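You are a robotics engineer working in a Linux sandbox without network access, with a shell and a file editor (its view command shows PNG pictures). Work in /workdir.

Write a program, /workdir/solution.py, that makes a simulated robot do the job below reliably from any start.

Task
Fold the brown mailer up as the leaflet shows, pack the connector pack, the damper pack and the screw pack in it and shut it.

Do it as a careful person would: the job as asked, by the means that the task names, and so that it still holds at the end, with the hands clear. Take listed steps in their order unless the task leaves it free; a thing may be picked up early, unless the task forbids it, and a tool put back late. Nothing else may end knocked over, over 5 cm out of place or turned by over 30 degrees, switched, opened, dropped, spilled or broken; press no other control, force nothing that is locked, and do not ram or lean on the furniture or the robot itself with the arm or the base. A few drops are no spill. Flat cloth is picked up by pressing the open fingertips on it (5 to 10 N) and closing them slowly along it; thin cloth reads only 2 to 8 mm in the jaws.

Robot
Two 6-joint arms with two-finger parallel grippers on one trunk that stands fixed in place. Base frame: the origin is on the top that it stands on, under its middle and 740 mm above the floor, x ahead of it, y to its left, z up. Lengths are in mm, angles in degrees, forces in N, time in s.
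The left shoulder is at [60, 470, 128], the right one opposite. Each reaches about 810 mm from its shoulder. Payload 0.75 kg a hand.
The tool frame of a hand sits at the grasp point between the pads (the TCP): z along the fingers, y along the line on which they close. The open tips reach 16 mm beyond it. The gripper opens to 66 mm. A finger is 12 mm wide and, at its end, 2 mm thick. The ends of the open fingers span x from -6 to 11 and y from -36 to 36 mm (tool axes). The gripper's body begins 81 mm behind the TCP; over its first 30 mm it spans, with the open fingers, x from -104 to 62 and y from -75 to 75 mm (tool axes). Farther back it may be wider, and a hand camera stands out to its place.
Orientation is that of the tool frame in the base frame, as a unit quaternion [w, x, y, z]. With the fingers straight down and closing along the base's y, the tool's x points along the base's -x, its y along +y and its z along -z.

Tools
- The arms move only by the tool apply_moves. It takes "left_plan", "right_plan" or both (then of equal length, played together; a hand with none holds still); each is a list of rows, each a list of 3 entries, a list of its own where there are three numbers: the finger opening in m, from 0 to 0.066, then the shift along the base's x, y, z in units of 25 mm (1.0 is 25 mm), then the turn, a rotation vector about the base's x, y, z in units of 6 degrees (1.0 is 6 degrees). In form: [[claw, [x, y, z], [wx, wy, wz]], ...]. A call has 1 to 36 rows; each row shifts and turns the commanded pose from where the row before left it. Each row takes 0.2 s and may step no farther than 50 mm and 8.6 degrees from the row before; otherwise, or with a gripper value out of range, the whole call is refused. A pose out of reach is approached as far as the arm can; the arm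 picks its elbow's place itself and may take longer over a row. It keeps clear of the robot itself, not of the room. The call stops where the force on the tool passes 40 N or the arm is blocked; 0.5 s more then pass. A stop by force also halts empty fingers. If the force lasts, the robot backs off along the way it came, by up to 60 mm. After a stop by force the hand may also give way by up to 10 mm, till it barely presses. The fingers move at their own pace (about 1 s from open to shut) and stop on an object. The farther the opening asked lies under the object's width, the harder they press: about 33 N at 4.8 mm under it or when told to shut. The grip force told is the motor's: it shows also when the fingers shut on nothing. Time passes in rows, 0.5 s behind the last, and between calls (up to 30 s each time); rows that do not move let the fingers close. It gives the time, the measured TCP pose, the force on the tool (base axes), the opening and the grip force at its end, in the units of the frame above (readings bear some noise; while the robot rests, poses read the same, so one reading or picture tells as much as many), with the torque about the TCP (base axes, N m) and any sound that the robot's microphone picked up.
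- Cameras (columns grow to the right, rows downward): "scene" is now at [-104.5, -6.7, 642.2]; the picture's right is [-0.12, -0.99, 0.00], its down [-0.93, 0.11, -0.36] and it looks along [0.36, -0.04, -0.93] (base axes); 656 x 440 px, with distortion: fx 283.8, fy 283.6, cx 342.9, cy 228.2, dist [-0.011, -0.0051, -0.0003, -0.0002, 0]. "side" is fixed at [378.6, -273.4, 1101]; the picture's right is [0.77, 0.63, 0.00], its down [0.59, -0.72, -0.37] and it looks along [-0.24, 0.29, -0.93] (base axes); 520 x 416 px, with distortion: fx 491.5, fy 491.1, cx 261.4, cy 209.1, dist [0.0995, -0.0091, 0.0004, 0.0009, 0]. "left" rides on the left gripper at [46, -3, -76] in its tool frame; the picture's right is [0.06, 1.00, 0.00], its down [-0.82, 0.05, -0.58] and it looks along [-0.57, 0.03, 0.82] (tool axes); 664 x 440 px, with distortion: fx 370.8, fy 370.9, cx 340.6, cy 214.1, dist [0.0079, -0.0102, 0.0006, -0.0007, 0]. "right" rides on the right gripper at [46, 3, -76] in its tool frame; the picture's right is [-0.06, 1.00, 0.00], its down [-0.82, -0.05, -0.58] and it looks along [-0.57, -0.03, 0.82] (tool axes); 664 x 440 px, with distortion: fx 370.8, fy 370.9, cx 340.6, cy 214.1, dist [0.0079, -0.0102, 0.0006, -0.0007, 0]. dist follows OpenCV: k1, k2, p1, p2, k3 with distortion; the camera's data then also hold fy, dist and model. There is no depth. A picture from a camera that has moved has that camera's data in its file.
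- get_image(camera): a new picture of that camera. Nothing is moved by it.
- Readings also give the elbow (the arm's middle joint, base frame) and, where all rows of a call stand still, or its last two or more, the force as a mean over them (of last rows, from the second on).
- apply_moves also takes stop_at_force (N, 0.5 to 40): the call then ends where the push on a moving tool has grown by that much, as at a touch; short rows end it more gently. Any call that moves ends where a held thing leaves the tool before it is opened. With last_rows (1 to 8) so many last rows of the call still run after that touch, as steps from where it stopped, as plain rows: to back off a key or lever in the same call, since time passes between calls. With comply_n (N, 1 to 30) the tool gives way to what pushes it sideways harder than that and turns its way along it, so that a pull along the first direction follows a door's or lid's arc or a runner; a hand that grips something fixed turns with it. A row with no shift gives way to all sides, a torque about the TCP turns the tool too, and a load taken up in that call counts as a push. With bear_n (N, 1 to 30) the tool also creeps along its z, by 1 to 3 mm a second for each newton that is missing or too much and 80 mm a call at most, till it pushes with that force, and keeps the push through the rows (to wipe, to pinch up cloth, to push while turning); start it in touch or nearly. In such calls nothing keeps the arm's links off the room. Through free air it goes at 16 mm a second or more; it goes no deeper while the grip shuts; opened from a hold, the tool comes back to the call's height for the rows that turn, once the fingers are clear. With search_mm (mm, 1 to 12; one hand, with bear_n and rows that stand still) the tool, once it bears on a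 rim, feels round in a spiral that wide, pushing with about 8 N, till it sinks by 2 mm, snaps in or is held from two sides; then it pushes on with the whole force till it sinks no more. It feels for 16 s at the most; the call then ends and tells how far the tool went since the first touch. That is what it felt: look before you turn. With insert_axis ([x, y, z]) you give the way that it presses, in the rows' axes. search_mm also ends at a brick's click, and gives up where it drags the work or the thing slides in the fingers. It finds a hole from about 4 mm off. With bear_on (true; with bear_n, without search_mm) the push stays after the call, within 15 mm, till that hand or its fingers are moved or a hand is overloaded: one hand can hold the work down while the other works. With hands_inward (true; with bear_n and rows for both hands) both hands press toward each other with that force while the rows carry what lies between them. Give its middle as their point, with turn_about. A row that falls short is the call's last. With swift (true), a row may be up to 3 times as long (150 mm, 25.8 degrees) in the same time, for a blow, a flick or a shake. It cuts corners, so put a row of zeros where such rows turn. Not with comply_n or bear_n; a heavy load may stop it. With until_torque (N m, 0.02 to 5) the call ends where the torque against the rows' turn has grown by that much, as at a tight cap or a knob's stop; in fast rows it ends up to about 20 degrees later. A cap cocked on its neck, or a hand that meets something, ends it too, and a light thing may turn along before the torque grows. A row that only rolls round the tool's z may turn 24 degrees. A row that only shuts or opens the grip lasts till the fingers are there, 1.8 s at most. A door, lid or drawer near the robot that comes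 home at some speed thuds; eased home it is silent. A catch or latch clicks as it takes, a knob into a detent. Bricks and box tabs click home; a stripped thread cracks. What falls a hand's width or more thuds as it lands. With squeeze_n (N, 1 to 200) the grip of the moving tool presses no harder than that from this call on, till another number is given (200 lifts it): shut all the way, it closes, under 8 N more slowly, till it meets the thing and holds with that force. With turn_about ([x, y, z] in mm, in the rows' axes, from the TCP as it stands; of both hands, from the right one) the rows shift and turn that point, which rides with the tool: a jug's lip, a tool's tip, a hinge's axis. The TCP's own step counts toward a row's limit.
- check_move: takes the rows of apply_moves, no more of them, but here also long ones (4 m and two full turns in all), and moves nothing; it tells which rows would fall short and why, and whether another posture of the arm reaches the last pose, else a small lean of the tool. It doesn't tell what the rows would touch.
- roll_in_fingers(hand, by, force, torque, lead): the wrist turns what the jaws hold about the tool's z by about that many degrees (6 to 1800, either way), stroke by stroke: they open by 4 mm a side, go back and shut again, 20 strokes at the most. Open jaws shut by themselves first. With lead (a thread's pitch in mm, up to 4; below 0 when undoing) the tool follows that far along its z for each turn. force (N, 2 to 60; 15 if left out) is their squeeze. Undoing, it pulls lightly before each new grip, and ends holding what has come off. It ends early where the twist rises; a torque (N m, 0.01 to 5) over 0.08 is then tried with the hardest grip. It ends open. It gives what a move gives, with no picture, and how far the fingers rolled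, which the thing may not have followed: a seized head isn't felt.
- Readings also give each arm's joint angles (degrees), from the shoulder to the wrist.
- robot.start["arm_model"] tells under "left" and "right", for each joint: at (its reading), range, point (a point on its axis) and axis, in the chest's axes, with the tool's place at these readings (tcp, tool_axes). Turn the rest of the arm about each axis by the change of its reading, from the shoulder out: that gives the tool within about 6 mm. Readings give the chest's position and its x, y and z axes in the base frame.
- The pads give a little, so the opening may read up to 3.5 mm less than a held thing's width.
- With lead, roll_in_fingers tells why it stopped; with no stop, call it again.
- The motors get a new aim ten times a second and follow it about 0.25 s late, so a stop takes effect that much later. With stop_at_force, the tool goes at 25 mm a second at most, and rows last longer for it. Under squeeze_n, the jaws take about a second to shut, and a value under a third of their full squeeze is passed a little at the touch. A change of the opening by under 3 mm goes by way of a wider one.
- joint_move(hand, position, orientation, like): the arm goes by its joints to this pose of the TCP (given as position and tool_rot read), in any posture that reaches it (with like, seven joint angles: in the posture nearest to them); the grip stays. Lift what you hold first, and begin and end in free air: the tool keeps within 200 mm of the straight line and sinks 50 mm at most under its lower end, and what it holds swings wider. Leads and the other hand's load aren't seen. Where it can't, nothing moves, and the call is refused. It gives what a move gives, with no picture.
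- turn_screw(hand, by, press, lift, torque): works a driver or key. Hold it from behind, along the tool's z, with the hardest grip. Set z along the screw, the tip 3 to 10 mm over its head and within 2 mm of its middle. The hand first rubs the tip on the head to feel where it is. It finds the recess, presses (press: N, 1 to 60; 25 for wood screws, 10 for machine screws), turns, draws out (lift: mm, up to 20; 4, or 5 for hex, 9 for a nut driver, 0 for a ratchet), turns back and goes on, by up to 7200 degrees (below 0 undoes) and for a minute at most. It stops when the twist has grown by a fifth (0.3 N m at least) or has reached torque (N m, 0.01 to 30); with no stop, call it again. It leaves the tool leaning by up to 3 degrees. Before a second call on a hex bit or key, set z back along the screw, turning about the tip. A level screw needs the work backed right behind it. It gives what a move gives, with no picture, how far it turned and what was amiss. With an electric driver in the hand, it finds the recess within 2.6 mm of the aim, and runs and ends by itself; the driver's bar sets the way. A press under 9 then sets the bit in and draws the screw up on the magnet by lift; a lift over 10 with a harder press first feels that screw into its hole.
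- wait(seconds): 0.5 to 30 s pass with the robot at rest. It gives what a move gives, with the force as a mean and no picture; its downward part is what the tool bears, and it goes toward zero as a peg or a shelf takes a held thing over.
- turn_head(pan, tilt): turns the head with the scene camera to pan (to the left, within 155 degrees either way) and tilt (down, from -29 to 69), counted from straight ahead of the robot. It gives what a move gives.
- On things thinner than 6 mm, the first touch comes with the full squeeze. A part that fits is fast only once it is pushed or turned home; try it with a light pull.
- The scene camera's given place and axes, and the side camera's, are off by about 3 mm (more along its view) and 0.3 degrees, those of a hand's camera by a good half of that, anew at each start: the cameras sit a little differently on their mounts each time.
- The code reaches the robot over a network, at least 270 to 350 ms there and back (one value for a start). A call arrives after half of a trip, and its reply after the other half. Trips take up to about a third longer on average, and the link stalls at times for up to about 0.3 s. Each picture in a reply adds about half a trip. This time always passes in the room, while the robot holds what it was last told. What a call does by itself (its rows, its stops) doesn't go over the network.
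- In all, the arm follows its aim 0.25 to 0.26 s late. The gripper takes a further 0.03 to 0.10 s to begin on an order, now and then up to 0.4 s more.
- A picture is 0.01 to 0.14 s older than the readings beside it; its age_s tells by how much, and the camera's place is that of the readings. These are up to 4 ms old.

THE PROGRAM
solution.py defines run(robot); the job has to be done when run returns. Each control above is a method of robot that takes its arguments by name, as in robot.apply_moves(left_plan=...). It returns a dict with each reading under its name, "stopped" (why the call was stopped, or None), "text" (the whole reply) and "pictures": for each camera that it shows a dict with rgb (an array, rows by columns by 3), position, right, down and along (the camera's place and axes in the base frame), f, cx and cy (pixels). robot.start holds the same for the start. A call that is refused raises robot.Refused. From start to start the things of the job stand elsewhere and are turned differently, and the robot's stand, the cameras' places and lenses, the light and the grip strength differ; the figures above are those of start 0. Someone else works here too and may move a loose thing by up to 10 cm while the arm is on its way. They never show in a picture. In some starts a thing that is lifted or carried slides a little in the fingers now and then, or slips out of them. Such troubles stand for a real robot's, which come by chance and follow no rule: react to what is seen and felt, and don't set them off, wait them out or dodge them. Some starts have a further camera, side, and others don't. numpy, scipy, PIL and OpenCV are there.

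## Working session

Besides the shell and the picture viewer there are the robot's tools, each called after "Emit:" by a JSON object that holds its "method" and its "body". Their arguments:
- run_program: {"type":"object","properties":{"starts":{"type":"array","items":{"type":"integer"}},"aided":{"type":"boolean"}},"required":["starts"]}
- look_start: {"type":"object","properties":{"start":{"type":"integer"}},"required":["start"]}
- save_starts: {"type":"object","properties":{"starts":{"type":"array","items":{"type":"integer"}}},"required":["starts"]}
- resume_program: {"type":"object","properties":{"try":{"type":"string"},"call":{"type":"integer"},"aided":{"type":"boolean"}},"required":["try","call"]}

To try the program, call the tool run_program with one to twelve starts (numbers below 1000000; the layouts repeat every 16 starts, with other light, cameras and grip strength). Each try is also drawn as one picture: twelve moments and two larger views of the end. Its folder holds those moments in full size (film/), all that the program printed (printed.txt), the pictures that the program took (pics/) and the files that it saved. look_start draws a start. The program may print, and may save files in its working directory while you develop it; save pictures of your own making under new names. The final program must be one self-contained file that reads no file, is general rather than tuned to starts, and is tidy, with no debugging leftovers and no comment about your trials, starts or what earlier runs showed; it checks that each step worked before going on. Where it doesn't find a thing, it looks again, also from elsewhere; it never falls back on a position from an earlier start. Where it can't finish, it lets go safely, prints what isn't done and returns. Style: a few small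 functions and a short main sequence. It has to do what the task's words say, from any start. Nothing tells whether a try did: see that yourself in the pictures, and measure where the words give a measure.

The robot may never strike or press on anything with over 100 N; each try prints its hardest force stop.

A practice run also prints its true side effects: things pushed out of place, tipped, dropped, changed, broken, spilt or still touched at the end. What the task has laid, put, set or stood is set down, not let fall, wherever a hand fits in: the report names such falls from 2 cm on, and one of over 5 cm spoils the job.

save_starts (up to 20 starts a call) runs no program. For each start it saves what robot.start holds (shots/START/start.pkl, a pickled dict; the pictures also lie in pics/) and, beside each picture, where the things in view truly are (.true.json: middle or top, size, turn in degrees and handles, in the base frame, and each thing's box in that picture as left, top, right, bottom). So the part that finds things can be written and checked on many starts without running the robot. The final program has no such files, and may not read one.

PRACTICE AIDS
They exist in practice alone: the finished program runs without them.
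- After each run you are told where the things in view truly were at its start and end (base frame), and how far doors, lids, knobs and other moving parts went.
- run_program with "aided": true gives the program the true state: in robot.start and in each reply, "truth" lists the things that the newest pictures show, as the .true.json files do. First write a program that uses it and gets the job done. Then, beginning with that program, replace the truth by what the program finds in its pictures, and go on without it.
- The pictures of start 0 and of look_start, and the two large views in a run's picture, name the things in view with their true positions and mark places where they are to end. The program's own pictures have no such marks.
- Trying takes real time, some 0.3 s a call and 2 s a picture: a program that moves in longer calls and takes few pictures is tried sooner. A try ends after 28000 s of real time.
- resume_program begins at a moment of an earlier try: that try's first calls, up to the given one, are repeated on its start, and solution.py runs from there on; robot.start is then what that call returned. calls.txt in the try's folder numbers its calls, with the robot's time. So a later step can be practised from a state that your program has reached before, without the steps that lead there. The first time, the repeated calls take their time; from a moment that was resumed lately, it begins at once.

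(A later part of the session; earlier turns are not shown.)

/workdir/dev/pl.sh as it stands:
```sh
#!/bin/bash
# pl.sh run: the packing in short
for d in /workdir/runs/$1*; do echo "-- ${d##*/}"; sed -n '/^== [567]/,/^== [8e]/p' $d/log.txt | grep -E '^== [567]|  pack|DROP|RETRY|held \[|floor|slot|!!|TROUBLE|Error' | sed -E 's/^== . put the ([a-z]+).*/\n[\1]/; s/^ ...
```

Emit:
{"method": "run_program", "body": {"starts": [76,77,78,79,80,81,82,83], "aided": true}}

```text
start 76: the program ran to its end; ended at 781 s after 486 calls; force stops 0; side effects: sp connector was dropped, not set down; sp damper was dropped, not set down; sp screw was dropped, not set down; connector pack was let fall 6 cm into its place; damper pack was let fall 8 cm into its place; screw pack was let fall 5 cm into its place; picture: runs/075_start76/film.png
truly, at the start (base frame, mm): brown mailer middle [174.0, -61.0, 2.0], turned 67.0 degrees; connector pack middle [119.0, 284.0, 28.0], turned 121.0 degrees; brown mailer inside top [170.0, -60.0, 3.0], turned 67.0 degrees; damper pack middle [186.0, 326.0, 23.0], turned 126.0 degrees; screw pack middle [53.0, 242.0, 22.0], turned 116.0 degrees; brown mailer left front ear middle [207.0, -208.0, 2.0], turned to -0.0 degrees (shut 90.0, open 0.0); parts board middle [117.0, 282.0, 6.0], turned 122.0 degrees; brown mailer left inner wall middle [94.0, -244.0, 2.0], turned to 0.0 degrees (shut 90.0, open 0.0); brown mailer left wall top middle [108.0, -213.0, 2.0], turned to 0.0 degrees (shut 90.0, open 0.0); brown mailer front wall middle [256.0, -97.0, 2.0], turned to 0.0 degrees (shut 90.0, open 0.0); brown mailer left outer wall middle [122.0, -181.0, 2.0], turned to -0.0 degrees (shut 90.0, open 0.0)
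truly, at the end (base frame, mm): brown mailer middle [192.0, 33.0, 2.0], turned 132.0 degrees; connector pack middle [220.0, -8.0, 19.0], turned -138.0 degrees; brown mailer inside top [189.0, 30.0, 3.0], turned 132.0 degrees; damper pack middle [183.0, 32.0, 14.0], turned -138.0 degrees; screw pack middle [141.0, 80.0, 13.0], turned -138.0 degrees; brown mailer left lid wing middle [209.0, -101.0, 120.0], turned to 0.6 degrees (shut 90.0, open 0.0); brown mailer right front ear middle [153.0, 126.0, 33.0], turned to 89.5 degrees (shut 90.0, open 0.0); brown mailer front wall middle [237.0, 74.0, 33.0], turned to 87.1 degrees (shut 90.0, open 0.0); parts board middle [117.0, 282.0, 6.0], turned 122.0 degrees; brown mailer left wall top middle [256.0, -37.0, 64.0], turned to 92.7 degrees (shut 90.0, open 0.0); brown mailer left back ear middle [231.0, -60.0, 33.0], turned to 89.5 degrees (shut 90.0, open 0.0); brown mailer right wall top middle [128.0, 103.0, 64.0], turned to 91.5 degrees (shut 90.0, open 0.0); brown mailer left outer wall middle [259.0, -40.0, 33.0], turned to 89.5 degrees (shut 90.0, open 0.0); brown mailer left inner wall middle [254.0, -34.0, 33.0], turned to 86.6 degrees (shut 90.0, open 0.0); brown mailer right outer wall middle [126.0, 106.0, 33.0], turned to 89.5 degrees (shut 90.0, open 0.0); brown mailer right inner wall middle [131.0, 101.0, 33.0], turned to 87.9 degrees (shut 90.0, open 0.0)
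truly, parts that move: brown mailer left front ear turns from 90 (shut) to 0 (open) degrees: -0 at the start, -0.9 to 162 on the way, 89.5 at the end; brown mailer left inner wall turns from 90 (shut) to 0 (open) degrees: 0 at the start, 0 to 108.9 on the way, 86.6 at the end; brown mailer left wall top turns from 90 (shut) to 0 (open) degrees: 0 at the start, 0 to 98.9 on the way, 92.7 at the end; brown mailer front wall turns from 90 (shut) to 0 (open) degrees: 0 at the start, 0 to 97.6 on the way, 87.1 at the end; brown mailer left outer wall turns from 90 (shut) to 0 (open) degrees: -0 at the start, -0 to 90.4 on the way, 89.5 at the end; brown mailer right inner wall turns from 90 (shut) to 0 (open) degrees: 0 at the start, 0 to 102.7 on the way, 87.9 at the end; brown mailer right wall top turns from 90 (shut) to 0 (open) degrees: 0 at the start, 0 to 99.2 on the way, 91.5 at the end; brown mailer right outer wall turns from 90 (shut) to 0 (open) degrees: -0 at the start, -0.6 to 90.5 on the way, 89.5 at the end
put_in: test drop
put_in: test drop
put_in: the fingers missed the pack
put_in: test drop
put_in: the fingers missed the pack
put_in: the fingers missed the pack
put_in: the fingers missed the pack
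put_in: the fingers missed the pack

start 77: the program ran to its end; ended at 745 s after 442 calls; force stops 0; side effects: none; picture: runs/075_start77/film.png
truly, at the start (base frame, mm): brown mailer middle [181.0, -66.0, 2.0], turned 109.0 degrees; connector pack middle [148.0, 281.0, 28.0], turned 108.0 degrees; brown mailer inside top [178.0, -67.0, 3.0], turned 109.0 degrees; damper pack middle [223.0, 308.0, 23.0], turned 113.0 degrees; screw pack middle [74.0, 255.0, 22.0], turned 103.0 degrees; brown mailer left inner wall middle [246.0, -254.0, 2.0], turned to 0.0 degrees (shut 90.0, open 0.0); brown mailer left wall top middle [235.0, -222.0, 2.0], turned to 0.0 degrees (shut 90.0, open 0.0); parts board middle [145.0, 280.0, 6.0], turned 109.0 degrees; brown mailer left outer wall middle [224.0, -189.0, 2.0], turned to -0.0 degrees (shut 90.0, open 0.0); brown mailer left front ear middle [305.0, -151.0, 2.0], turned to -0.0 degrees (shut 90.0, open 0.0); brown mailer left back ear middle [137.0, -209.0, 2.0], turned to 0.0 degrees (shut 90.0, open 0.0)
truly, at the end (base frame, mm): brown mailer middle [115.0, -18.0, 2.0], turned 88.0 degrees; connector pack middle [108.0, -64.0, 19.0], turned 179.0 degrees; brown mailer inside top [111.0, -18.0, 3.0], turned 88.0 degrees; screw pack middle [113.0, 34.0, 13.0], turned 177.0 degrees; brown mailer left wall top middle [111.0, -114.0, 64.0], turned to 92.8 degrees (shut 90.0, open 0.0); brown mailer left front ear middle [146.0, -115.0, 33.0], turned to 89.5 degrees (shut 90.0, open 0.0); brown mailer right wall top middle [118.0, 77.0, 64.0], turned to 91.2 degrees (shut 90.0, open 0.0); parts board middle [145.0, 280.0, 6.0], turned 109.0 degrees; brown mailer left outer wall middle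 [111.0, -117.0, 33.0], turned to 89.6 degrees (shut 90.0, open 0.0); brown mailer left lid wing middle [109.0, -106.0, 39.0], turned to 89.0 degrees (shut 90.0, open 0.0); brown mailer left inner wall middle [111.0, -110.0, 33.0], turned to 86.5 degrees (shut 90.0, open 0.0); brown mailer right front ear middle [152.0, 76.0, 33.0], turned to 89.5 degrees (shut 90.0, open 0.0); brown mailer right outer wall middle [118.0, 80.0, 33.0], turned to 89.5 degrees (shut 90.0, open 0.0); brown mailer left back ear middle [78.0, -112.0, 32.0], turned to 89.5 degrees (shut 90.0, open 0.0); brown mailer right lid wing middle [114.0, 69.0, 39.0], turned to 89.0 degrees (shut 90.0, open 0.0); brown mailer right inner wall middle [118.0, 73.0, 33.0], turned to 88.2 degrees (shut 90.0, open 0.0)
truly, parts that move: brown mailer left inner wall turns from 90 (shut) to 0 (open) degrees: 0 at the start, 0 to 109 on the way, 86.5 at the end; brown mailer left wall top turns from 90 (shut) to 0 (open) degrees: 0 at the start, 0 to 98.8 on the way, 92.8 at the end; brown mailer left outer wall turns from 90 (shut) to 0 (open) degrees: -0 at the start, -0.1 to 90.4 on the way, 89.6 at the end; brown mailer left front ear turns from 90 (shut) to 0 (open) degrees: -0 at the start, -1 to 160.3 on the way, 89.5 at the end; brown mailer left back ear turns from 90 (shut) to 0 (open) degrees: 0 at the start, -3.5 to 157.7 on the way, 89.5 at the end; brown mailer right front ear turns from 90 (shut) to 0 (open) degrees: -0 at the start, -0.9 to 163.3 on the way, 89.5 at the end; brown mailer front wall turns from 90 (shut) to 0 (open) degrees: 0 at the start, 0 to 97.9 on the way, 87 at the end; brown mailer right inner wall turns from 90 (shut) to 0 (open) degrees: 0 at the start, 0 to 109 on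 the way, 88.2 at the end
put_in: test drop
put_in: test drop
put_in: test drop

start 78: the program ran to its end; ended at 852 s after 504 calls; force stops 0; side effects: none; picture: runs/075_start78/film.png
truly, at the start (base frame, mm): brown mailer middle [169.0, -53.0, 2.0], turned 109.0 degrees; connector pack middle [124.0, 289.0, 28.0], turned 119.0 degrees; brown mailer inside top [165.0, -54.0, 3.0], turned 109.0 degrees; damper pack middle [192.0, 328.0, 23.0], turned 124.0 degrees; screw pack middle [55.0, 249.0, 22.0], turned 114.0 degrees; brown mailer left inner wall middle [235.0, -241.0, 2.0], turned to 0.0 degrees (shut 90.0, open 0.0); parts board middle [121.0, 287.0, 6.0], turned 120.0 degrees; brown mailer left wall top middle [223.0, -209.0, 2.0], turned to 0.0 degrees (shut 90.0, open 0.0); brown mailer left outer wall middle [212.0, -176.0, 2.0], turned to -0.0 degrees (shut 90.0, open 0.0); brown mailer left front ear middle [293.0, -138.0, 2.0], turned to -0.0 degrees (shut 90.0, open 0.0); brown mailer right front ear middle [212.0, 91.0, 2.0], turned to -0.0 degrees (shut 90.0, open 0.0); brown mailer left back ear middle [125.0, -197.0, 2.0], turned to 0.0 degrees (shut 90.0, open 0.0); brown mailer right inner wall middle [102.0, 135.0, 2.0], turned to 0.0 degrees (shut 90.0, open 0.0)
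truly, at the end (base frame, mm): brown mailer middle [118.0, -13.0, 2.0], turned 89.0 degrees; connector pack middle [94.0, -60.0, 19.0], turned 179.0 degrees; brown mailer inside top [114.0, -13.0, 3.0], turned 89.0 degrees; damper pack middle [106.0, -9.0, 14.0], turned 174.0 degrees; screw pack middle [112.0, 40.0, 13.0], turned 178.0 degrees; brown mailer left wall top middle [115.0, -109.0, 64.0], turned to 92.5 degrees (shut 90.0, open 0.0); brown mailer right wall top middle [120.0, 82.0, 64.0], turned to 92.2 degrees (shut 90.0, open 0.0); brown mailer left front ear middle [150.0, -109.0, 33.0], turned to 89.5 degrees (shut 90.0, open 0.0); brown mailer left outer wall middle [115.0, -112.0, 33.0], turned to 89.5 degrees (shut 90.0, open 0.0); brown mailer left lid wing middle [111.0, -101.0, 39.0], turned to 89.0 degrees (shut 90.0, open 0.0); brown mailer left inner wall middle [116.0, -105.0, 33.0], turned to 86.8 degrees (shut 90.0, open 0.0); brown mailer right front ear middle [154.0, 81.0, 33.0], turned to 89.5 degrees (shut 90.0, open 0.0); parts board middle [120.0, 289.0, 6.0], turned 120.0 degrees; brown mailer left back ear middle [81.0, -108.0, 33.0], turned to 89.5 degrees (shut 90.0, open 0.0); brown mailer right outer wall middle [120.0, 85.0, 33.0], turned to 89.5 degrees (shut 90.0, open 0.0); brown mailer right lid wing middle [115.0, 74.0, 39.0], turned to 89.0 degrees (shut 90.0, open 0.0)
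truly, parts that move: brown mailer left inner wall turns from 90 (shut) to 0 (open) degrees: 0 at the start, 0 to 109.3 on the way, 86.8 at the end; brown mailer left wall top turns from 90 (shut) to 0 (open) degrees: 0 at the start, 0 to 99 on the way, 92.5 at the end; brown mailer left outer wall turns from 90 (shut) to 0 (open) degrees: -0 at the start, -0 to 90.4 on the way, 89.5 at the end; brown mailer left front ear turns from 90 (shut) to 0 (open) degrees: -0 at the start, -0.7 to 162.7 on the way, 89.5 at the end; brown mailer right front ear turns from 90 (shut) to 0 (open) degrees: -0 at the start, -0.6 to 163.7 on the way, 89.5 at the end; brown mailer left back ear turns from 90 (shut) to 0 (open) degrees: 0 at the start, -4.2 to 157.2 on the way, 89.5 at the end; brown mailer right inner wall turns from 90 (shut) to 0 (open) degrees: 0 at the start, 0 to 108.8 on the way, 87.1 at the end; brown mailer front wall turns from 90 (shut) to 0 (open) degrees: 0 at the start, 0 to 98.4 on the way, 86.6 at the end
put_in: test drop
put_in: test drop
put_in: test drop
put_in: the fingers missed the pack
put_in: the hand found nothing to press on

start 79: the program ran to its end; ended at 822 s after 488 calls; force stops 0; side effects: none; picture: runs/075_start79/film.png
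truly, at the start (base frame, mm): brown mailer middle [198.0, -43.0, 2.0], turned 118.0 degrees; connector pack middle [207.0, 286.0, 28.0], turned 98.0 degrees; brown mailer inside top [195.0, -45.0, 3.0], turned 118.0 degrees; damper pack middle [285.0, 298.0, 23.0], turned 103.0 degrees; screw pack middle [129.0, 273.0, 22.0], turned 93.0 degrees; brown mailer left inner wall middle [291.0, -220.0, 2.0], turned to 0.0 degrees (shut 90.0, open 0.0); parts board middle [204.0, 285.0, 6.0], turned 99.0 degrees; brown mailer left wall top middle [275.0, -189.0, 2.0], turned to 0.0 degrees (shut 90.0, open 0.0); brown mailer left outer wall middle [259.0, -158.0, 2.0], turned to -0.0 degrees (shut 90.0, open 0.0); brown mailer left back ear middle [176.0, -192.0, 2.0], turned to 0.0 degrees (shut 90.0, open 0.0); brown mailer left front ear middle [334.0, -109.0, 2.0], turned to -0.0 degrees (shut 90.0, open 0.0); brown mailer left lid wing middle [90.0, -225.0, 2.0], turned to 0.0 degrees (shut 90.0, open 0.0); brown mailer right front ear middle [221.0, 105.0, 2.0], turned to -0.0 degrees (shut 90.0, open 0.0)
truly, at the end (base frame, mm): brown mailer middle [116.0, -17.0, 2.0], turned 89.0 degrees; connector pack middle [114.0, -66.0, 19.0], turned -180.0 degrees; brown mailer inside top [112.0, -17.0, 3.0], turned 89.0 degrees; damper pack middle [112.0, -20.0, 14.0], turned 176.0 degrees; screw pack middle [112.0, 34.0, 13.0], turned 178.0 degrees; brown mailer left wall top middle [115.0, -112.0, 64.0], turned to 91.9 degrees (shut 90.0, open 0.0); brown mailer right wall top middle [117.0, 78.0, 64.0], turned to 92.2 degrees (shut 90.0, open 0.0); brown mailer left front ear middle [149.0, -113.0, 33.0], turned to 89.5 degrees (shut 90.0, open 0.0); parts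 board middle [204.0, 285.0, 6.0], turned 99.0 degrees; brown mailer left outer wall middle [115.0, -116.0, 33.0], turned to 89.5 degrees (shut 90.0, open 0.0); brown mailer left lid wing middle [109.0, -104.0, 39.0], turned to 89.0 degrees (shut 90.0, open 0.0); brown mailer left inner wall middle [115.0, -108.0, 33.0], turned to 87.4 degrees (shut 90.0, open 0.0); brown mailer right front ear middle [151.0, 78.0, 33.0], turned to 89.5 degrees (shut 90.0, open 0.0); brown mailer right outer wall middle [117.0, 81.0, 33.0], turned to 89.5 degrees (shut 90.0, open 0.0); brown mailer right lid wing middle [111.0, 70.0, 39.0], turned to 89.0 degrees (shut 90.0, open 0.0); brown mailer left back ear middle [80.0, -112.0, 33.0], turned to 89.5 degrees (shut 90.0, open 0.0)
truly, parts that move: brown mailer left inner wall turns from 90 (shut) to 0 (open) degrees: 0 at the start, 0 to 109.7 on the way, 87.4 at the end; brown mailer left wall top turns from 90 (shut) to 0 (open) degrees: 0 at the start, 0 to 98.5 on the way, 91.9 at the end; brown mailer left outer wall turns from 90 (shut) to 0 (open) degrees: -0 at the start, -0 to 90.4 on the way, 89.5 at the end; brown mailer left back ear turns from 90 (shut) to 0 (open) degrees: 0 at the start, 0 to 158 on the way, 89.5 at the end; brown mailer left front ear turns from 90 (shut) to 0 (open) degrees: -0 at the start, -0.9 to 161.6 on the way, 89.5 at the end; brown mailer left lid wing turns from 90 (shut) to 0 (open) degrees: 0 at the start, -1 to 93 on the way, 89 at the end; brown mailer right front ear turns from 90 (shut) to 0 (open) degrees: -0 at the start, -0.8 to 165.3 on the way, 89.5 at the end; brown mailer right inner wall turns from 90 (shut) to 0 (open) degrees: 0 at the start, 0 to 110.2 on the way, 87.1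 at the end
put_in: test drop
put_in: test drop
put_in: test drop
put_in: the fingers missed the pack

start 80: the program ran to its end; ended at 664 s after 382 calls; force stops 0; side effects: sp connector was dropped, not set down; sp damper was dropped, not set down; connector pack was let fall 9 cm into its place; damper pack was let fall 7 cm into its place; picture: runs/075_start80/film.png
truly, at the start (base frame, mm): brown mailer middle [172.0, -87.0, 2.0], turned 66.0 degrees; connector pack middle [106.0, 291.0, 28.0], turned 103.0 degrees; brown mailer inside top [169.0, -85.0, 3.0], turned 66.0 degrees; damper pack middle [183.0, 309.0, 23.0], turned 108.0 degrees; screw pack middle [30.0, 272.0, 22.0], turned 98.0 degrees; brown mailer right front ear middle [303.0, -13.0, 2.0], turned to -0.0 degrees (shut 90.0, open 0.0); brown mailer right outer wall middle [226.0, 32.0, 2.0], turned to -0.0 degrees (shut 90.0, open 0.0); brown mailer right wall top middle [240.0, 64.0, 2.0], turned to 0.0 degrees (shut 90.0, open 0.0); brown mailer right inner wall middle [254.0, 95.0, 2.0], turned to 0.0 degrees (shut 90.0, open 0.0); brown mailer front wall middle [255.0, -124.0, 2.0], turned to 0.0 degrees (shut 90.0, open 0.0); brown mailer right back ear middle [141.0, 60.0, 2.0], turned to 0.0 degrees (shut 90.0, open 0.0); brown mailer back wall middle [90.0, -49.0, 2.0], turned to -0.0 degrees (shut 90.0, open 0.0); brown mailer right lid wing middle [53.0, 88.0, 2.0], turned to 0.0 degrees (shut 90.0, open 0.0); brown mailer left front ear middle [204.0, -234.0, 2.0], turned to -0.0 degrees (shut 90.0, open 0.0); brown mailer left outer wall middle [119.0, -205.0, 2.0], turned to -0.0 degrees (shut 90.0, open 0.0); brown mailer lid middle [9.0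, -13.0, 2.0], turned to -0.0 degrees (shut 90.0, open 0.0)
truly, at the end (base frame, mm): brown mailer middle [221.0, -26.0, 2.0], turned 124.0 degrees; connector pack middle [246.0, -68.0, 19.0], turned -146.0 degrees; brown mailer inside top [218.0, -28.0, 3.0], turned 124.0 degrees; damper pack middle [219.0, -21.0, 14.0], turned -147.0 degrees; screw pack middle [30.0, 272.0, 22.0], turned 98.0 degrees; brown mailer left lid wing middle [217.0, -161.0, 120.0], turned to 0.6 degrees (shut 90.0, open 0.0); brown mailer left wall top middle [274.0, -105.0, 64.0], turned to 92.9 degrees (shut 90.0, open 0.0); brown mailer left back ear middle [246.0, -124.0, 33.0], turned to 89.5 degrees (shut 90.0, open 0.0); brown mailer left outer wall middle [276.0, -108.0, 33.0], turned to 89.5 degrees (shut 90.0, open 0.0); brown mailer left inner wall middle [272.0, -102.0, 33.0], turned to 86.4 degrees (shut 90.0, open 0.0); brown mailer left front ear middle [302.0, -86.0, 33.0], turned to 89.5 degrees (shut 90.0, open 0.0); brown mailer tuck flap middle [135.0, -84.0, 201.0], turned to 0.2 degrees (shut 90.0, open 0.0); brown mailer lid middle [155.0, -70.0, 119.0], turned to -14.2 degrees (shut 90.0, open 0.0); parts board middle [104.0, 290.0, 6.0], turned 104.0 degrees; brown mailer right front ear middle [196.0, 72.0, 33.0], turned to 89.5 degrees (shut 90.0, open 0.0); brown mailer right wall top middle [168.0, 53.0, 64.0], turned to 93.2 degrees (shut 90.0, open 0.0)
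truly, parts that move: brown mailer right front ear turns from 90 (shut) to 0 (open) degrees: -0 at the start, -0.7 to 170.1 on the way, 89.5 at the end; brown mailer right outer wall turns from 90 (shut) to 0 (open) degrees: -0 at the start, -0.5 to 90.5 on the way, 89.6 at the end; brown mailer right wall top turns from 90 (shut) to 0 (open) degrees: 0 at the start, 0 to 99.1 on the way, 93.2 at the end; brown mailer right inner wall turns from 90 (shut) to 0 (open) degrees: 0 at the start, 0 to 99.8 on the way, 86.2 at the end; brown mailer front wall turns from 90 (shut) to 0 (open) degrees: 0 at the start, 0 to 99.5 on the way, 87.2 at the end; brown mailer right back ear turns from 90 (shut) to 0 (open) degrees: 0 at the start, -3.3 to 143.3 on the way, 89.5 at the end; brown mailer back wall turns from 90 (shut) to 0 (open) degrees: -0 at the start, -0.1 to 136.3 on the way, 87.2 at the end; brown mailer right lid wing turns from 90 (shut) to 0 (open) degrees: 0 at the start, -1.6 to 0.2 on the way, -1.2 at the end
put_in: test drop
put_in: test drop
put_in: the fingers missed the pack
put_in: the fingers missed the pack
put_in: the fingers missed the pack
put_in: the fingers missed the pack

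start 81: the program ran to its end; ended at 772 s after 449 calls; force stops 0; side effects: none; picture: runs/075_start81/film.png
truly, at the start (base frame, mm): brown mailer middle [180.0, -43.0, 2.0], turned 66.0 degrees; connector pack middle [141.0, 334.0, 28.0], turned 86.0 degrees; brown mailer inside top [177.0, -41.0, 3.0], turned 66.0 degrees; damper pack middle [220.0, 330.0, 23.0], turned 91.0 degrees; screw pack middle [62.0, 338.0, 22.0], turned 81.0 degrees; parts board middle [138.0, 334.0, 6.0], turned 87.0 degrees; brown mailer right inner wall middle [262.0, 139.0, 2.0], turned to 0.0 degrees (shut 90.0, open 0.0); brown mailer right wall top middle [248.0, 107.0, 2.0], turned to 0.0 degrees (shut 90.0, open 0.0); brown mailer right outer wall middle [233.0, 76.0, 2.0], turned to -0.0 degrees (shut 90.0, open 0.0); brown mailer right back ear middle [149.0, 104.0, 2.0], turned to 0.0 degrees (shut 90.0, open 0.0); brown mailer left front ear middle [212.0, -190.0, 2.0], turned to -0.0 degrees (shut 90.0, open 0.0); brown mailer right front ear middle [311.0, 31.0, 2.0], turned to -0.0 degrees (shut 90.0, open 0.0)
truly, at the end (base frame, mm): brown mailer middle [115.0, -12.0, 2.0], turned 90.0 degrees; connector pack middle [112.0, -62.0, 19.0], turned 179.0 degrees; brown mailer inside top [111.0, -12.0, 3.0], turned 90.0 degrees; damper pack middle [112.0, -12.0, 14.0], turned 179.0 degrees; screw pack middle [112.0, 39.0, 13.0], turned 179.0 degrees; brown mailer left wall top middle [114.0, -107.0, 64.0], turned to 92.8 degrees (shut 90.0, open 0.0); brown mailer right wall top middle [115.0, 83.0, 64.0], turned to 92.6 degrees (shut 90.0, open 0.0); brown mailer left front ear middle [148.0, -107.0, 33.0], turned to 89.5 degrees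 (shut 90.0, open 0.0); brown mailer left outer wall middle [114.0, -111.0, 33.0], turned to 89.6 degrees (shut 90.0, open 0.0); brown mailer left lid wing middle [112.0, -100.0, 39.0], turned to 89.0 degrees (shut 90.0, open 0.0); brown mailer left inner wall middle [114.0, -104.0, 33.0], turned to 86.5 degrees (shut 90.0, open 0.0); brown mailer right front ear middle [149.0, 83.0, 33.0], turned to 89.5 degrees (shut 90.0, open 0.0); brown mailer right outer wall middle [115.0, 86.0, 33.0], turned to 89.6 degrees (shut 90.0, open 0.0); brown mailer right lid wing middle [113.0, 75.0, 39.0], turned to 89.0 degrees (shut 90.0, open 0.0); brown mailer left back ear middle [82.0, -107.0, 32.0], turned to 89.5 degrees (shut 90.0, open 0.0); brown mailer right inner wall middle [115.0, 79.0, 33.0], turned to 86.8 degrees (shut 90.0, open 0.0)
truly, parts that move: brown mailer right inner wall turns from 90 (shut) to 0 (open) degrees: 0 at the start, 0 to 109.2 on the way, 86.8 at the end; brown mailer right wall top turns from 90 (shut) to 0 (open) degrees: 0 at the start, 0 to 99.3 on the way, 92.6 at the end; brown mailer right outer wall turns from 90 (shut) to 0 (open) degrees: -0 at the start, -0.7 to 90.4 on the way, 89.6 at the end; brown mailer right back ear turns from 90 (shut) to 0 (open) degrees: 0 at the start, -3.4 to 143.8 on the way, 89.5 at the end; brown mailer left front ear turns from 90 (shut) to 0 (open) degrees: -0 at the start, -1.2 to 162 on the way, 89.5 at the end; brown mailer right front ear turns from 90 (shut) to 0 (open) degrees: -0 at the start, -1.1 to 162.9 on the way, 89.5 at the end; brown mailer front wall turns from 90 (shut) to 0 (open) degrees: 0 at the start, 0 to 98.3 on the way, 87.4 at the end; brown mailer left wall top turns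 from 90 (shut) to 0 (open) degrees: 0 at the start, 0 to 99.1 on the way, 92.8 at the end
put_in: test drop
put_in: test drop
put_in: test drop

start 82: the program ran to its end; ended at 759 s after 442 calls; force stops 0; side effects: none; picture: runs/075_start82/film.png
truly, at the start (base frame, mm): brown mailer middle [168.0, -78.0, 2.0], turned 118.0 degrees; connector pack middle [116.0, 256.0, 28.0], turned 106.0 degrees; brown mailer inside top [164.0, -80.0, 3.0], turned 118.0 degrees; damper pack middle [191.0, 279.0, 23.0], turned 111.0 degrees; screw pack middle [40.0, 232.0, 22.0], turned 101.0 degrees; brown mailer front wall middle [247.0, -36.0, 2.0], turned to 0.0 degrees (shut 90.0, open 0.0); brown mailer right front ear middle [189.0, 71.0, 2.0], turned to -0.0 degrees (shut 90.0, open 0.0); brown mailer left front ear middle [304.0, -143.0, 2.0], turned to -0.0 degrees (shut 90.0, open 0.0); brown mailer right outer wall middle [107.0, 36.0, 2.0], turned to -0.0 degrees (shut 90.0, open 0.0); brown mailer left outer wall middle [229.0, -193.0, 2.0], turned to -0.0 degrees (shut 90.0, open 0.0); brown mailer right wall top middle [90.0, 67.0, 2.0], turned to 0.0 degrees (shut 90.0, open 0.0); brown mailer left wall top middle [245.0, -224.0, 2.0], turned to 0.0 degrees (shut 90.0, open 0.0); brown mailer right inner wall middle [74.0, 97.0, 2.0], turned to 0.0 degrees (shut 90.0, open 0.0); brown mailer back wall middle [88.0, -121.0, 2.0], turned to -0.0 degrees (shut 90.0, open 0.0); brown mailer left inner wall middle [262.0, -254.0, 2.0], turned to 0.0 degrees (shut 90.0, open 0.0); brown mailer right back ear middle [32.0, -13.0, 2.0], turned to 0.0 degrees (shut 90.0, open 0.0)
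truly, at the end (base frame, mm): brown mailer middle [115.0, -17.0, 2.0], turned 89.0 degrees; connector pack middle [112.0, -65.0, 19.0], turned 178.0 degrees; brown mailer inside top [111.0, -17.0, 3.0], turned 89.0 degrees; damper pack middle [112.0, -13.0, 14.0], turned 179.0 degrees; screw pack middle [113.0, 36.0, 13.0], turned 179.0 degrees; brown mailer left wall top middle [114.0, -112.0, 64.0], turned to 92.5 degrees (shut 90.0, open 0.0); brown mailer right wall top middle [117.0, 79.0, 64.0], turned to 92.3 degrees (shut 90.0, open 0.0); brown mailer left front ear middle [148.0, -112.0, 33.0], turned to 89.5 degrees (shut 90.0, open 0.0); brown mailer left outer wall middle [113.0, -115.0, 33.0], turned to 89.6 degrees (shut 90.0, open 0.0); brown mailer left lid wing middle [111.0, -104.0, 39.0], turned to 89.0 degrees (shut 90.0, open 0.0); brown mailer left inner wall middle [114.0, -108.0, 33.0], turned to 86.8 degrees (shut 90.0, open 0.0); parts board middle [113.0, 255.0, 6.0], turned 107.0 degrees; brown mailer right front ear middle [152.0, 78.0, 33.0], turned to 89.5 degrees (shut 90.0, open 0.0); brown mailer right outer wall middle [117.0, 82.0, 33.0], turned to 89.6 degrees (shut 90.0, open 0.0); brown mailer right lid wing middle [114.0, 71.0, 39.0], turned to 89.0 degrees (shut 90.0, open 0.0); brown mailer left back ear middle [80.0, -111.0, 32.0], turned to 89.5 degrees (shut 90.0, open 0.0)
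truly, parts that move: brown mailer front wall turns from 90 (shut) to 0 (open) degrees: 0 at the start, 0 to 99.6 on the way, 86.9 at the end; brown mailer right front ear turns from 90 (shut) to 0 (open) degrees: -0 at the start, -1 to 162.1 on the way, 89.5 at the end; brown mailer left front ear turns from 90 (shut) to 0 (open) degrees: -0 at the start, -1.3 to 162.3 on the way, 89.5 at the end; brown mailer right outer wall turns from 90 (shut) to 0 (open) degrees: -0 at the start, -0.8 to 90.5 on the way, 89.6 at the end; brown mailer left outer wall turns from 90 (shut) to 0 (open) degrees: -0 at the start, -0.1 to 90.4 on the way, 89.6 at the end; brown mailer right wall top turns from 90 (shut) to 0 (open) degrees: 0 at the start, 0 to 99.1 on the way, 92.3 at the end; brown mailer left wall top turns from 90 (shut) to 0 (open) degrees: 0 at the start, 0 to 99.1 on the way, 92.5 at the end; brown mailer right inner wall turns from 90 (shut) to 0 (open) degrees: 0 at the start, 0 to 110.1 on the way, 87 at the end
put_in: test drop
put_in: test drop
put_in: test drop

start 83: the program ran to its end; ended at 794 s after 463 calls; force stops 0; side effects: none; picture: runs/075_start83/film.png
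truly, at the start (base frame, mm): brown mailer middle [179.0, -29.0, 2.0], turned 78.0 degrees; connector pack middle [126.0, 269.0, 28.0], turned 99.0 degrees; brown mailer inside top [175.0, -29.0, 3.0], turned 78.0 degrees; damper pack middle [204.0, 282.0, 23.0], turned 104.0 degrees; screw pack middle [48.0, 256.0, 22.0], turned 94.0 degrees; brown mailer right front ear middle [291.0, 71.0, 2.0], turned to -0.0 degrees (shut 90.0, open 0.0); brown mailer front wall middle [267.0, -48.0, 2.0], turned to 0.0 degrees (shut 90.0, open 0.0); brown mailer right outer wall middle [205.0, 98.0, 2.0], turned to -0.0 degrees (shut 90.0, open 0.0); brown mailer right wall top middle [212.0, 132.0, 2.0], turned to 0.0 degrees (shut 90.0, open 0.0); brown mailer right inner wall middle [220.0, 166.0, 2.0], turned to 0.0 degrees (shut 90.0, open 0.0); brown mailer left front ear middle [241.0, -166.0, 2.0], turned to -0.0 degrees (shut 90.0, open 0.0); brown mailer right back ear middle [116.0, 108.0, 2.0], turned to 0.0 degrees (shut 90.0, open 0.0); brown mailer back wall middle [90.0, -11.0, 2.0], turned to -0.0 degrees (shut 90.0, open 0.0); brown mailer left outer wall middle [152.0, -157.0, 2.0], turned to -0.0 degrees (shut 90.0, open 0.0); brown mailer left wall top middle [145.0, -191.0, 2.0], turned to 0.0 degrees (shut 90.0, open 0.0); brown mailer left back ear middle [66.0, -130.0, 2.0], turned to 0.0 degrees (shut 90.0, open 0.0)
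truly, at the end (base frame, mm): brown mailer middle [116.0, -15.0, 2.0], turned 90.0 degrees; connector pack middle [109.0, -62.0, 19.0], turned -180.0 degrees; brown mailer inside top [112.0, -15.0, 3.0], turned 90.0 degrees; damper pack middle [110.0, -14.0, 14.0], turned 175.0 degrees; screw pack middle [111.0, 36.0, 13.0], turned 179.0 degrees; brown mailer left wall top middle [115.0, -110.0, 64.0], turned to 92.6 degrees (shut 90.0, open 0.0); brown mailer left front ear middle [149.0, -110.0, 33.0], turned to 89.5 degrees (shut 90.0, open 0.0); brown mailer right wall top middle [117.0, 80.0, 64.0], turned to 93.0 degrees (shut 90.0, open 0.0); brown mailer left outer wall middle [115.0, -113.0, 33.0], turned to 89.5 degrees (shut 90.0, open 0.0); brown mailer left lid wing middle [109.0, -102.0, 39.0], turned to 89.0 degrees (shut 90.0, open 0.0); brown mailer left inner wall middle [115.0, -106.0, 33.0], turned to 86.7 degrees (shut 90.0, open 0.0); parts board middle [123.0, 269.0, 6.0], turned 100.0 degrees; brown mailer right front ear middle [151.0, 80.0, 33.0], turned to 89.5 degrees (shut 90.0, open 0.0); brown mailer left back ear middle [80.0, -110.0, 33.0], turned to 89.5 degrees (shut 90.0, open 0.0); brown mailer right outer wall middle [117.0, 84.0, 33.0], turned to 89.5 degrees (shut 90.0, open 0.0); brown mailer right lid wing middle [111.0, 73.0, 39.0], turned to 89.0 degrees (shut 90.0, open 0.0)
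truly, parts that move: brown mailer right front ear turns from 90 (shut) to 0 (open) degrees: -0 at the start, -1.1 to 163.3 on the way, 89.5 at the end; brown mailer front wall turns from 90 (shut) to 0 (open) degrees: 0 at the start, 0 to 97.5 on the way, 86.9 at the end; brown mailer right outer wall turns from 90 (shut) to 0 (open) degrees: -0 at the start, -0.8 to 90.5 on the way, 89.5 at the end; brown mailer right wall top turns from 90 (shut) to 0 (open) degrees: 0 at the start, 0 to 99.2 on the way, 93 at the end; brown mailer right inner wall turns from 90 (shut) to 0 (open) degrees: 0 at the start, 0 to 101 on the way, 86.4 at the end; brown mailer left front ear turns from 90 (shut) to 0 (open) degrees: -0 at the start, -1.2 to 160.4 on the way, 89.5 at the end; brown mailer right back ear turns from 90 (shut) to 0 (open) degrees: 0 at the start, -2.9 to 142.7 on the way, 89.5 at the end; brown mailer back wall turns from 90 (shut) to 0 (open) degrees: -0 at the start, -0.1 to 136 on the way, 85.9 at the end
put_in: test drop
put_in: test drop
put_in: test drop
put_in: the fingers missed the pack
```

```bash
cd /workdir/dev; for d in ../runs/075_*; do echo ${d##*/} $(grep -E '^== [0-9]|RETRY|DROP|TROUBLE' $d/log.txt | sed -E 's/^== ([0-9]).*/[\1]/; s/RETRY test drop//; s/ +/ /g' | cut -c1-50) $(tail -1 $d/log.txt | grep -oE 'lid=.*'); done
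```

```text
075_start76 [0] [1] [2] [3] [4] [5] DROP leg 2 roll 0 [ 0.5 -48.1 95.1] [6] DROP leg 2 roll 0 [ 1.6 7.2 98.9] RETRY the fingers missed the pack [7] DROP leg 2 roll 0 [-2.4 53. 63.9] RETRY the fingers missed the pack RETRY the fingers missed the pack RETRY the fingers missed the pack RETRY the fingers missed the pack TROUBLE gave up lid=-14 box=192,33,2/42/0
075_start77 [0] [1] [2] [3] [4] [5] DROP leg 1 roll 0 [ 18.8 134.7 124.6] [6] DROP leg 0 roll 0 [ 37.4 157.4 112.7] [7] DROP leg 1 roll 0 [ 14.3 110.2 111.2] [8] [9] lid=93 tf=86 box=115,-18,2/-2/0
075_start78 [0] [1] [2] [3] [4] [5] DROP leg 0 roll 0 [ 77.6 230.7 111.7] [6] DROP leg 0 roll 0 [101.8 215.6 104. ] [7] DROP leg 0 roll 0 [ 21.2 235.9 99.4] RETRY the fingers missed the pack RETRY the hand found nothing to press on [8] [9] lid=95 tf=84 box=118,-13,2/-1/0
075_start79 [0] [1] [2] [3] [4] [5] DROP leg 1 roll 0 [ 10.6 27.3 121.8] [6] DROP leg 0 roll -50 [178.5 193.5 99.5] [7] DROP leg 0 roll 50 [ 35.1 159.9 109.6] RETRY the fingers missed the pack [8] [9] lid=96 tf=83 box=116,-17,2/-1/0
075_start80 [0] [1] [2] [3] [4] [5] DROP leg 1 roll 0 [ 3.6 -19.8 120.6] [6] DROP leg 2 roll 0 [-1.2 6.6 85.2] RETRY the fingers missed the pack RETRY the fingers missed the pack RETRY the fingers missed the pack RETRY the fingers missed the pack TROUBLE gave up lid=-14 box=221,-26,2/34/0
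075_start81 [0] [1] [2] [3] [4] [5] DROP leg 0 roll 0 [ 44.3 176.7 120.4] [6] DROP leg 0 roll 0 [166.4 258.5 95.7] [7] DROP leg 0 roll 50 [ 40.3 245. 103.2] [8] [9] lid=92 tf=87 box=115,-12,2/0/0
075_start82 [0] [1] [2] [3] [4] [5] DROP leg 0 roll 0 [ 30.6 173.4 120.5] [6] DROP leg 0 roll 0 [ 44.4 168.5 110.6] [7] DROP leg 0 roll 0 [ 7.7 226.4 102.3] [8] [9] lid=93 tf=86 box=115,-17,2/-1/0
075_start83 [0] [1] [2] [3] [4] [5] DROP leg 1 roll 0 [ 8.6 49.9 122.3] [6] DROP leg 0 roll 0 [ 67.5 180.8 107.2] [7] DROP leg 0 roll 50 [ 18.9 290.4 94.1] RETRY the fingers missed the pack [8] [9] lid=96 tf=83 box=116,-15,2/0/0
```

```bash
cd /workdir/dev; ./pl.sh 075_start76 | tail -2 | cut -c1-900; ./pl.sh 075_start80 | tail -1 | cut -c1-700; for s in 78 79 83; do ./pl.sh 075_start$s | tail -1 | cut -c150-1000; done; grep -A8 'pack 13 ' ../runs/075_start80/log.txt | cut -c1-110; grep -h 'held \[' ../runs/075_start81/log.txt
```

```text
[damper];8s 186,326,23/126/0 f2.3 e5 -1 1 w28;9l  f1.4 e4 -0 -0 w28;10l  f1.4 e4 -0 0 w28;floor 12.4;!! heard: thud;DROP leg 2 roll 0 [ 1.6 7.2 98.9];RETRY test drop;11s 214,-22,14/-148/0 f7.6 e0 -1 -2 w28;12l  f5.5 e1 -0 -0 w28;13l  f6.4 e1 -0 -0 w28;floor 19.1;RETRY the fingers missed the pack;14s 209,-14,14/-143/0 f7.2 e1 -1 -1 w28;15l  f5.5 e1 -0 -0 w28;16l  f5.7 e1 -0 -0 w28;floor 2.8;held [ 2.3 0.5 -2.1] 13;17l 209,-28,14/-148/0 f5.0 e4 1 -0 w28;slot [-4. 1.4]
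[screw];18s 53,242,22/116/0 f2.2 e3 -1 1 w40;19l  f4.2 e1 -2 -0 w40;20l  f3.9 e1 -2 1 w40;floor 12.3;DROP leg 2 roll 0 [-2.4 53. 63.9];RETRY test drop;21s 186,16,13/-147/0 f3.5 e-1 -1 1 w40;22l  f6.7 e1 0 1 w40;23l  f6.6 e1 0 1 w40;floor 20.1;RETRY the fingers missed the pack;24s 175,31,13/-144/0 f2.4 e-1 0 -1 w40;25l  f7.2 e1 0 -0 w40;26l  f7.0 e2 -0 0 w40;!! row 10 force;floor 18.4;RETRY the fingers missed the pack;27s 169,44,13/-143/0 f2.5 e-1 -0 1 w40;28l  f6.7 e1 0 0 w40;29l  f6.6 e1 -0 -0 w40;floor 16.4;RETRY the fingers missed the pack;30s 155,63,13/-142/0 f2.6 e-1 -0 1 w40;31l  f6.7 e2 0 -0 w40;32l  f6.9 e2 0 0 w40;floor 14.7;RETRY the fingers missed the pack;TROUBLE gave up;
[damper];8s 183,309,23/108/0 f1.9 e2 -3 -1 w28;9l  f1.7 e2 -2 -1 w28;10l  f1.6 e2 -2 -1 w28;floor 12.7;DROP leg 2 roll 0 [-1.2 6.6 85.2];RETRY test drop;11s 218,-17,14/-147/0 f2.4 e-6 -2 0 w28;12l  f6.3 e-3 -2 1 w28;13l  f6.5 e-3 -2 1 w28;!! row 10 force;floor 25.5;RETRY the fingers missed the pack;14s 218,-18,14/-147/0 f2.3 e-5 -2 0 w28;15l  f7.1 e-2 -2 -1 w28;16l  f6.6 e-2 -2 1 w28;!! row 10 force;floor 26.6;RETRY the fingers missed the pack;17s 219,-20,14/-147/0 f1.8 e-6 -2 0 w28;18l  f6.8 e-3 -1 -0 w28;19l  f6.9 e-3 -1 1 w28;floor 25.4;RETRY the fingers missed the pack;20s  f2.1 e-5 -2 0 w28;21l  f6.5 e-3 -1 1 w28;22l  f6.6 e-3 -2 1 w28;floor 23.1;RETRY the fingers missed the pack;TROUBL
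rop;18s 90,162,17/149/12 f4.5 e6 -7 -3 w40;19l  f6.8 e3 -5 -0 w40;20l  f6.9 e3 -6 -2 w40;floor 3.2;RETRY the fingers missed the pack;21s 47,119,10/147/0 f4.6 e4 -7 -1 w40;22l  f6.1 e3 -5 -1 w40;23l  f6.8 e3 -5 -1 w40;!! row 7 force;RETRY the hand found nothing to press on;24s  f4.4 e4 -7 -0 w40;25l  f6.6 e4 -5 -1 w40;26l  f7.0 e4 -5 -1 w40;floor 0.2;held [ 0.2 2.9 -0.1] 8;27l 221,-7,13/-158/0 f3.7 e7 -4 -0 w40;slot [-3.2 -5.3];
8, -98.3])};!! joints {1: array([-63.8, 37.4, 70.9, -22.2, 125.8, -98.3])};DROP leg 0 roll 50 [ 35.1 159.9 109.6];RETRY test drop;18s 178,159,10/-143/0 f5.5 e-1 -4 0 w40;19l  f4.7 e3 -3 -0 w40;20l  f5.4 e4 -2 0 w40;floor 1.2;RETRY the fingers missed the pack;21s 115,131,10/-142/0 f5.5 e1 -3 -1 w40;22l  f5.2 e3 -2 -1 w40;23l  f5.4 e3 -3 -0 w40;floor 0.9;held [ 2.3 -0.2 -3.2] 8;24l 178,22,13/-145/0 f3.4 e6 -1 -0 w40;slot [-2.7 -6.5];
t drop;18s 77,240,22/128/0 f2.9 e-4 -3 1 w40;19l  f2.0 e-5 -3 1 w40;20l  f1.9 e-5 -3 1 w40;floor 12.5;RETRY the fingers missed the pack;21s 126,285,22/128/0 f2.6 e-4 -2 1 w40;22l  f2.1 e-6 -2 1 w40;23l  f2.1 e-5 -2 1 w40;floor 12.4;held [ 0.4 -2.1 -1.5] 8;24l 177,24,13/-143/0 f2.9 e0 -3 1 w40;slot [-5.9 -8.4];
  pack 13 damper left true 218,-17,14/-147/0 fit 6.5 err -3 -2 1 w28
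   !! stopped in row 10 (left hand): the force on the tool changed by as much as was asked; the commanded pose
532 l(-2 7 33) e(-1 0 14) r1 F(0 2 0) g40 | box=220,-23,2/34/0
533 l(-2 8 30) e(1 1 1) r1 F(1 -2 2) g40 | 
534 l(-1 8 28) e(1 1 2) r0 F(0 0 3) g40 | 
535 l(-2 7 28) e(1 0 4) r0 F(1 1 8) g40 | 
  floor [214.8 -18.4  25.5]
536 l(1 8 32) e(2 2 -4) r1 F(0 1 -3) g40 | 
539 l(1 8 34) e(2 2 -2) r1 F(0 0 -2) g0 | 
  held [-7.9  0.9  3.8] 6
  held [-4.8  0.5 -1.5] 9
  held [-2.4  0.7 -2.5] 7
```

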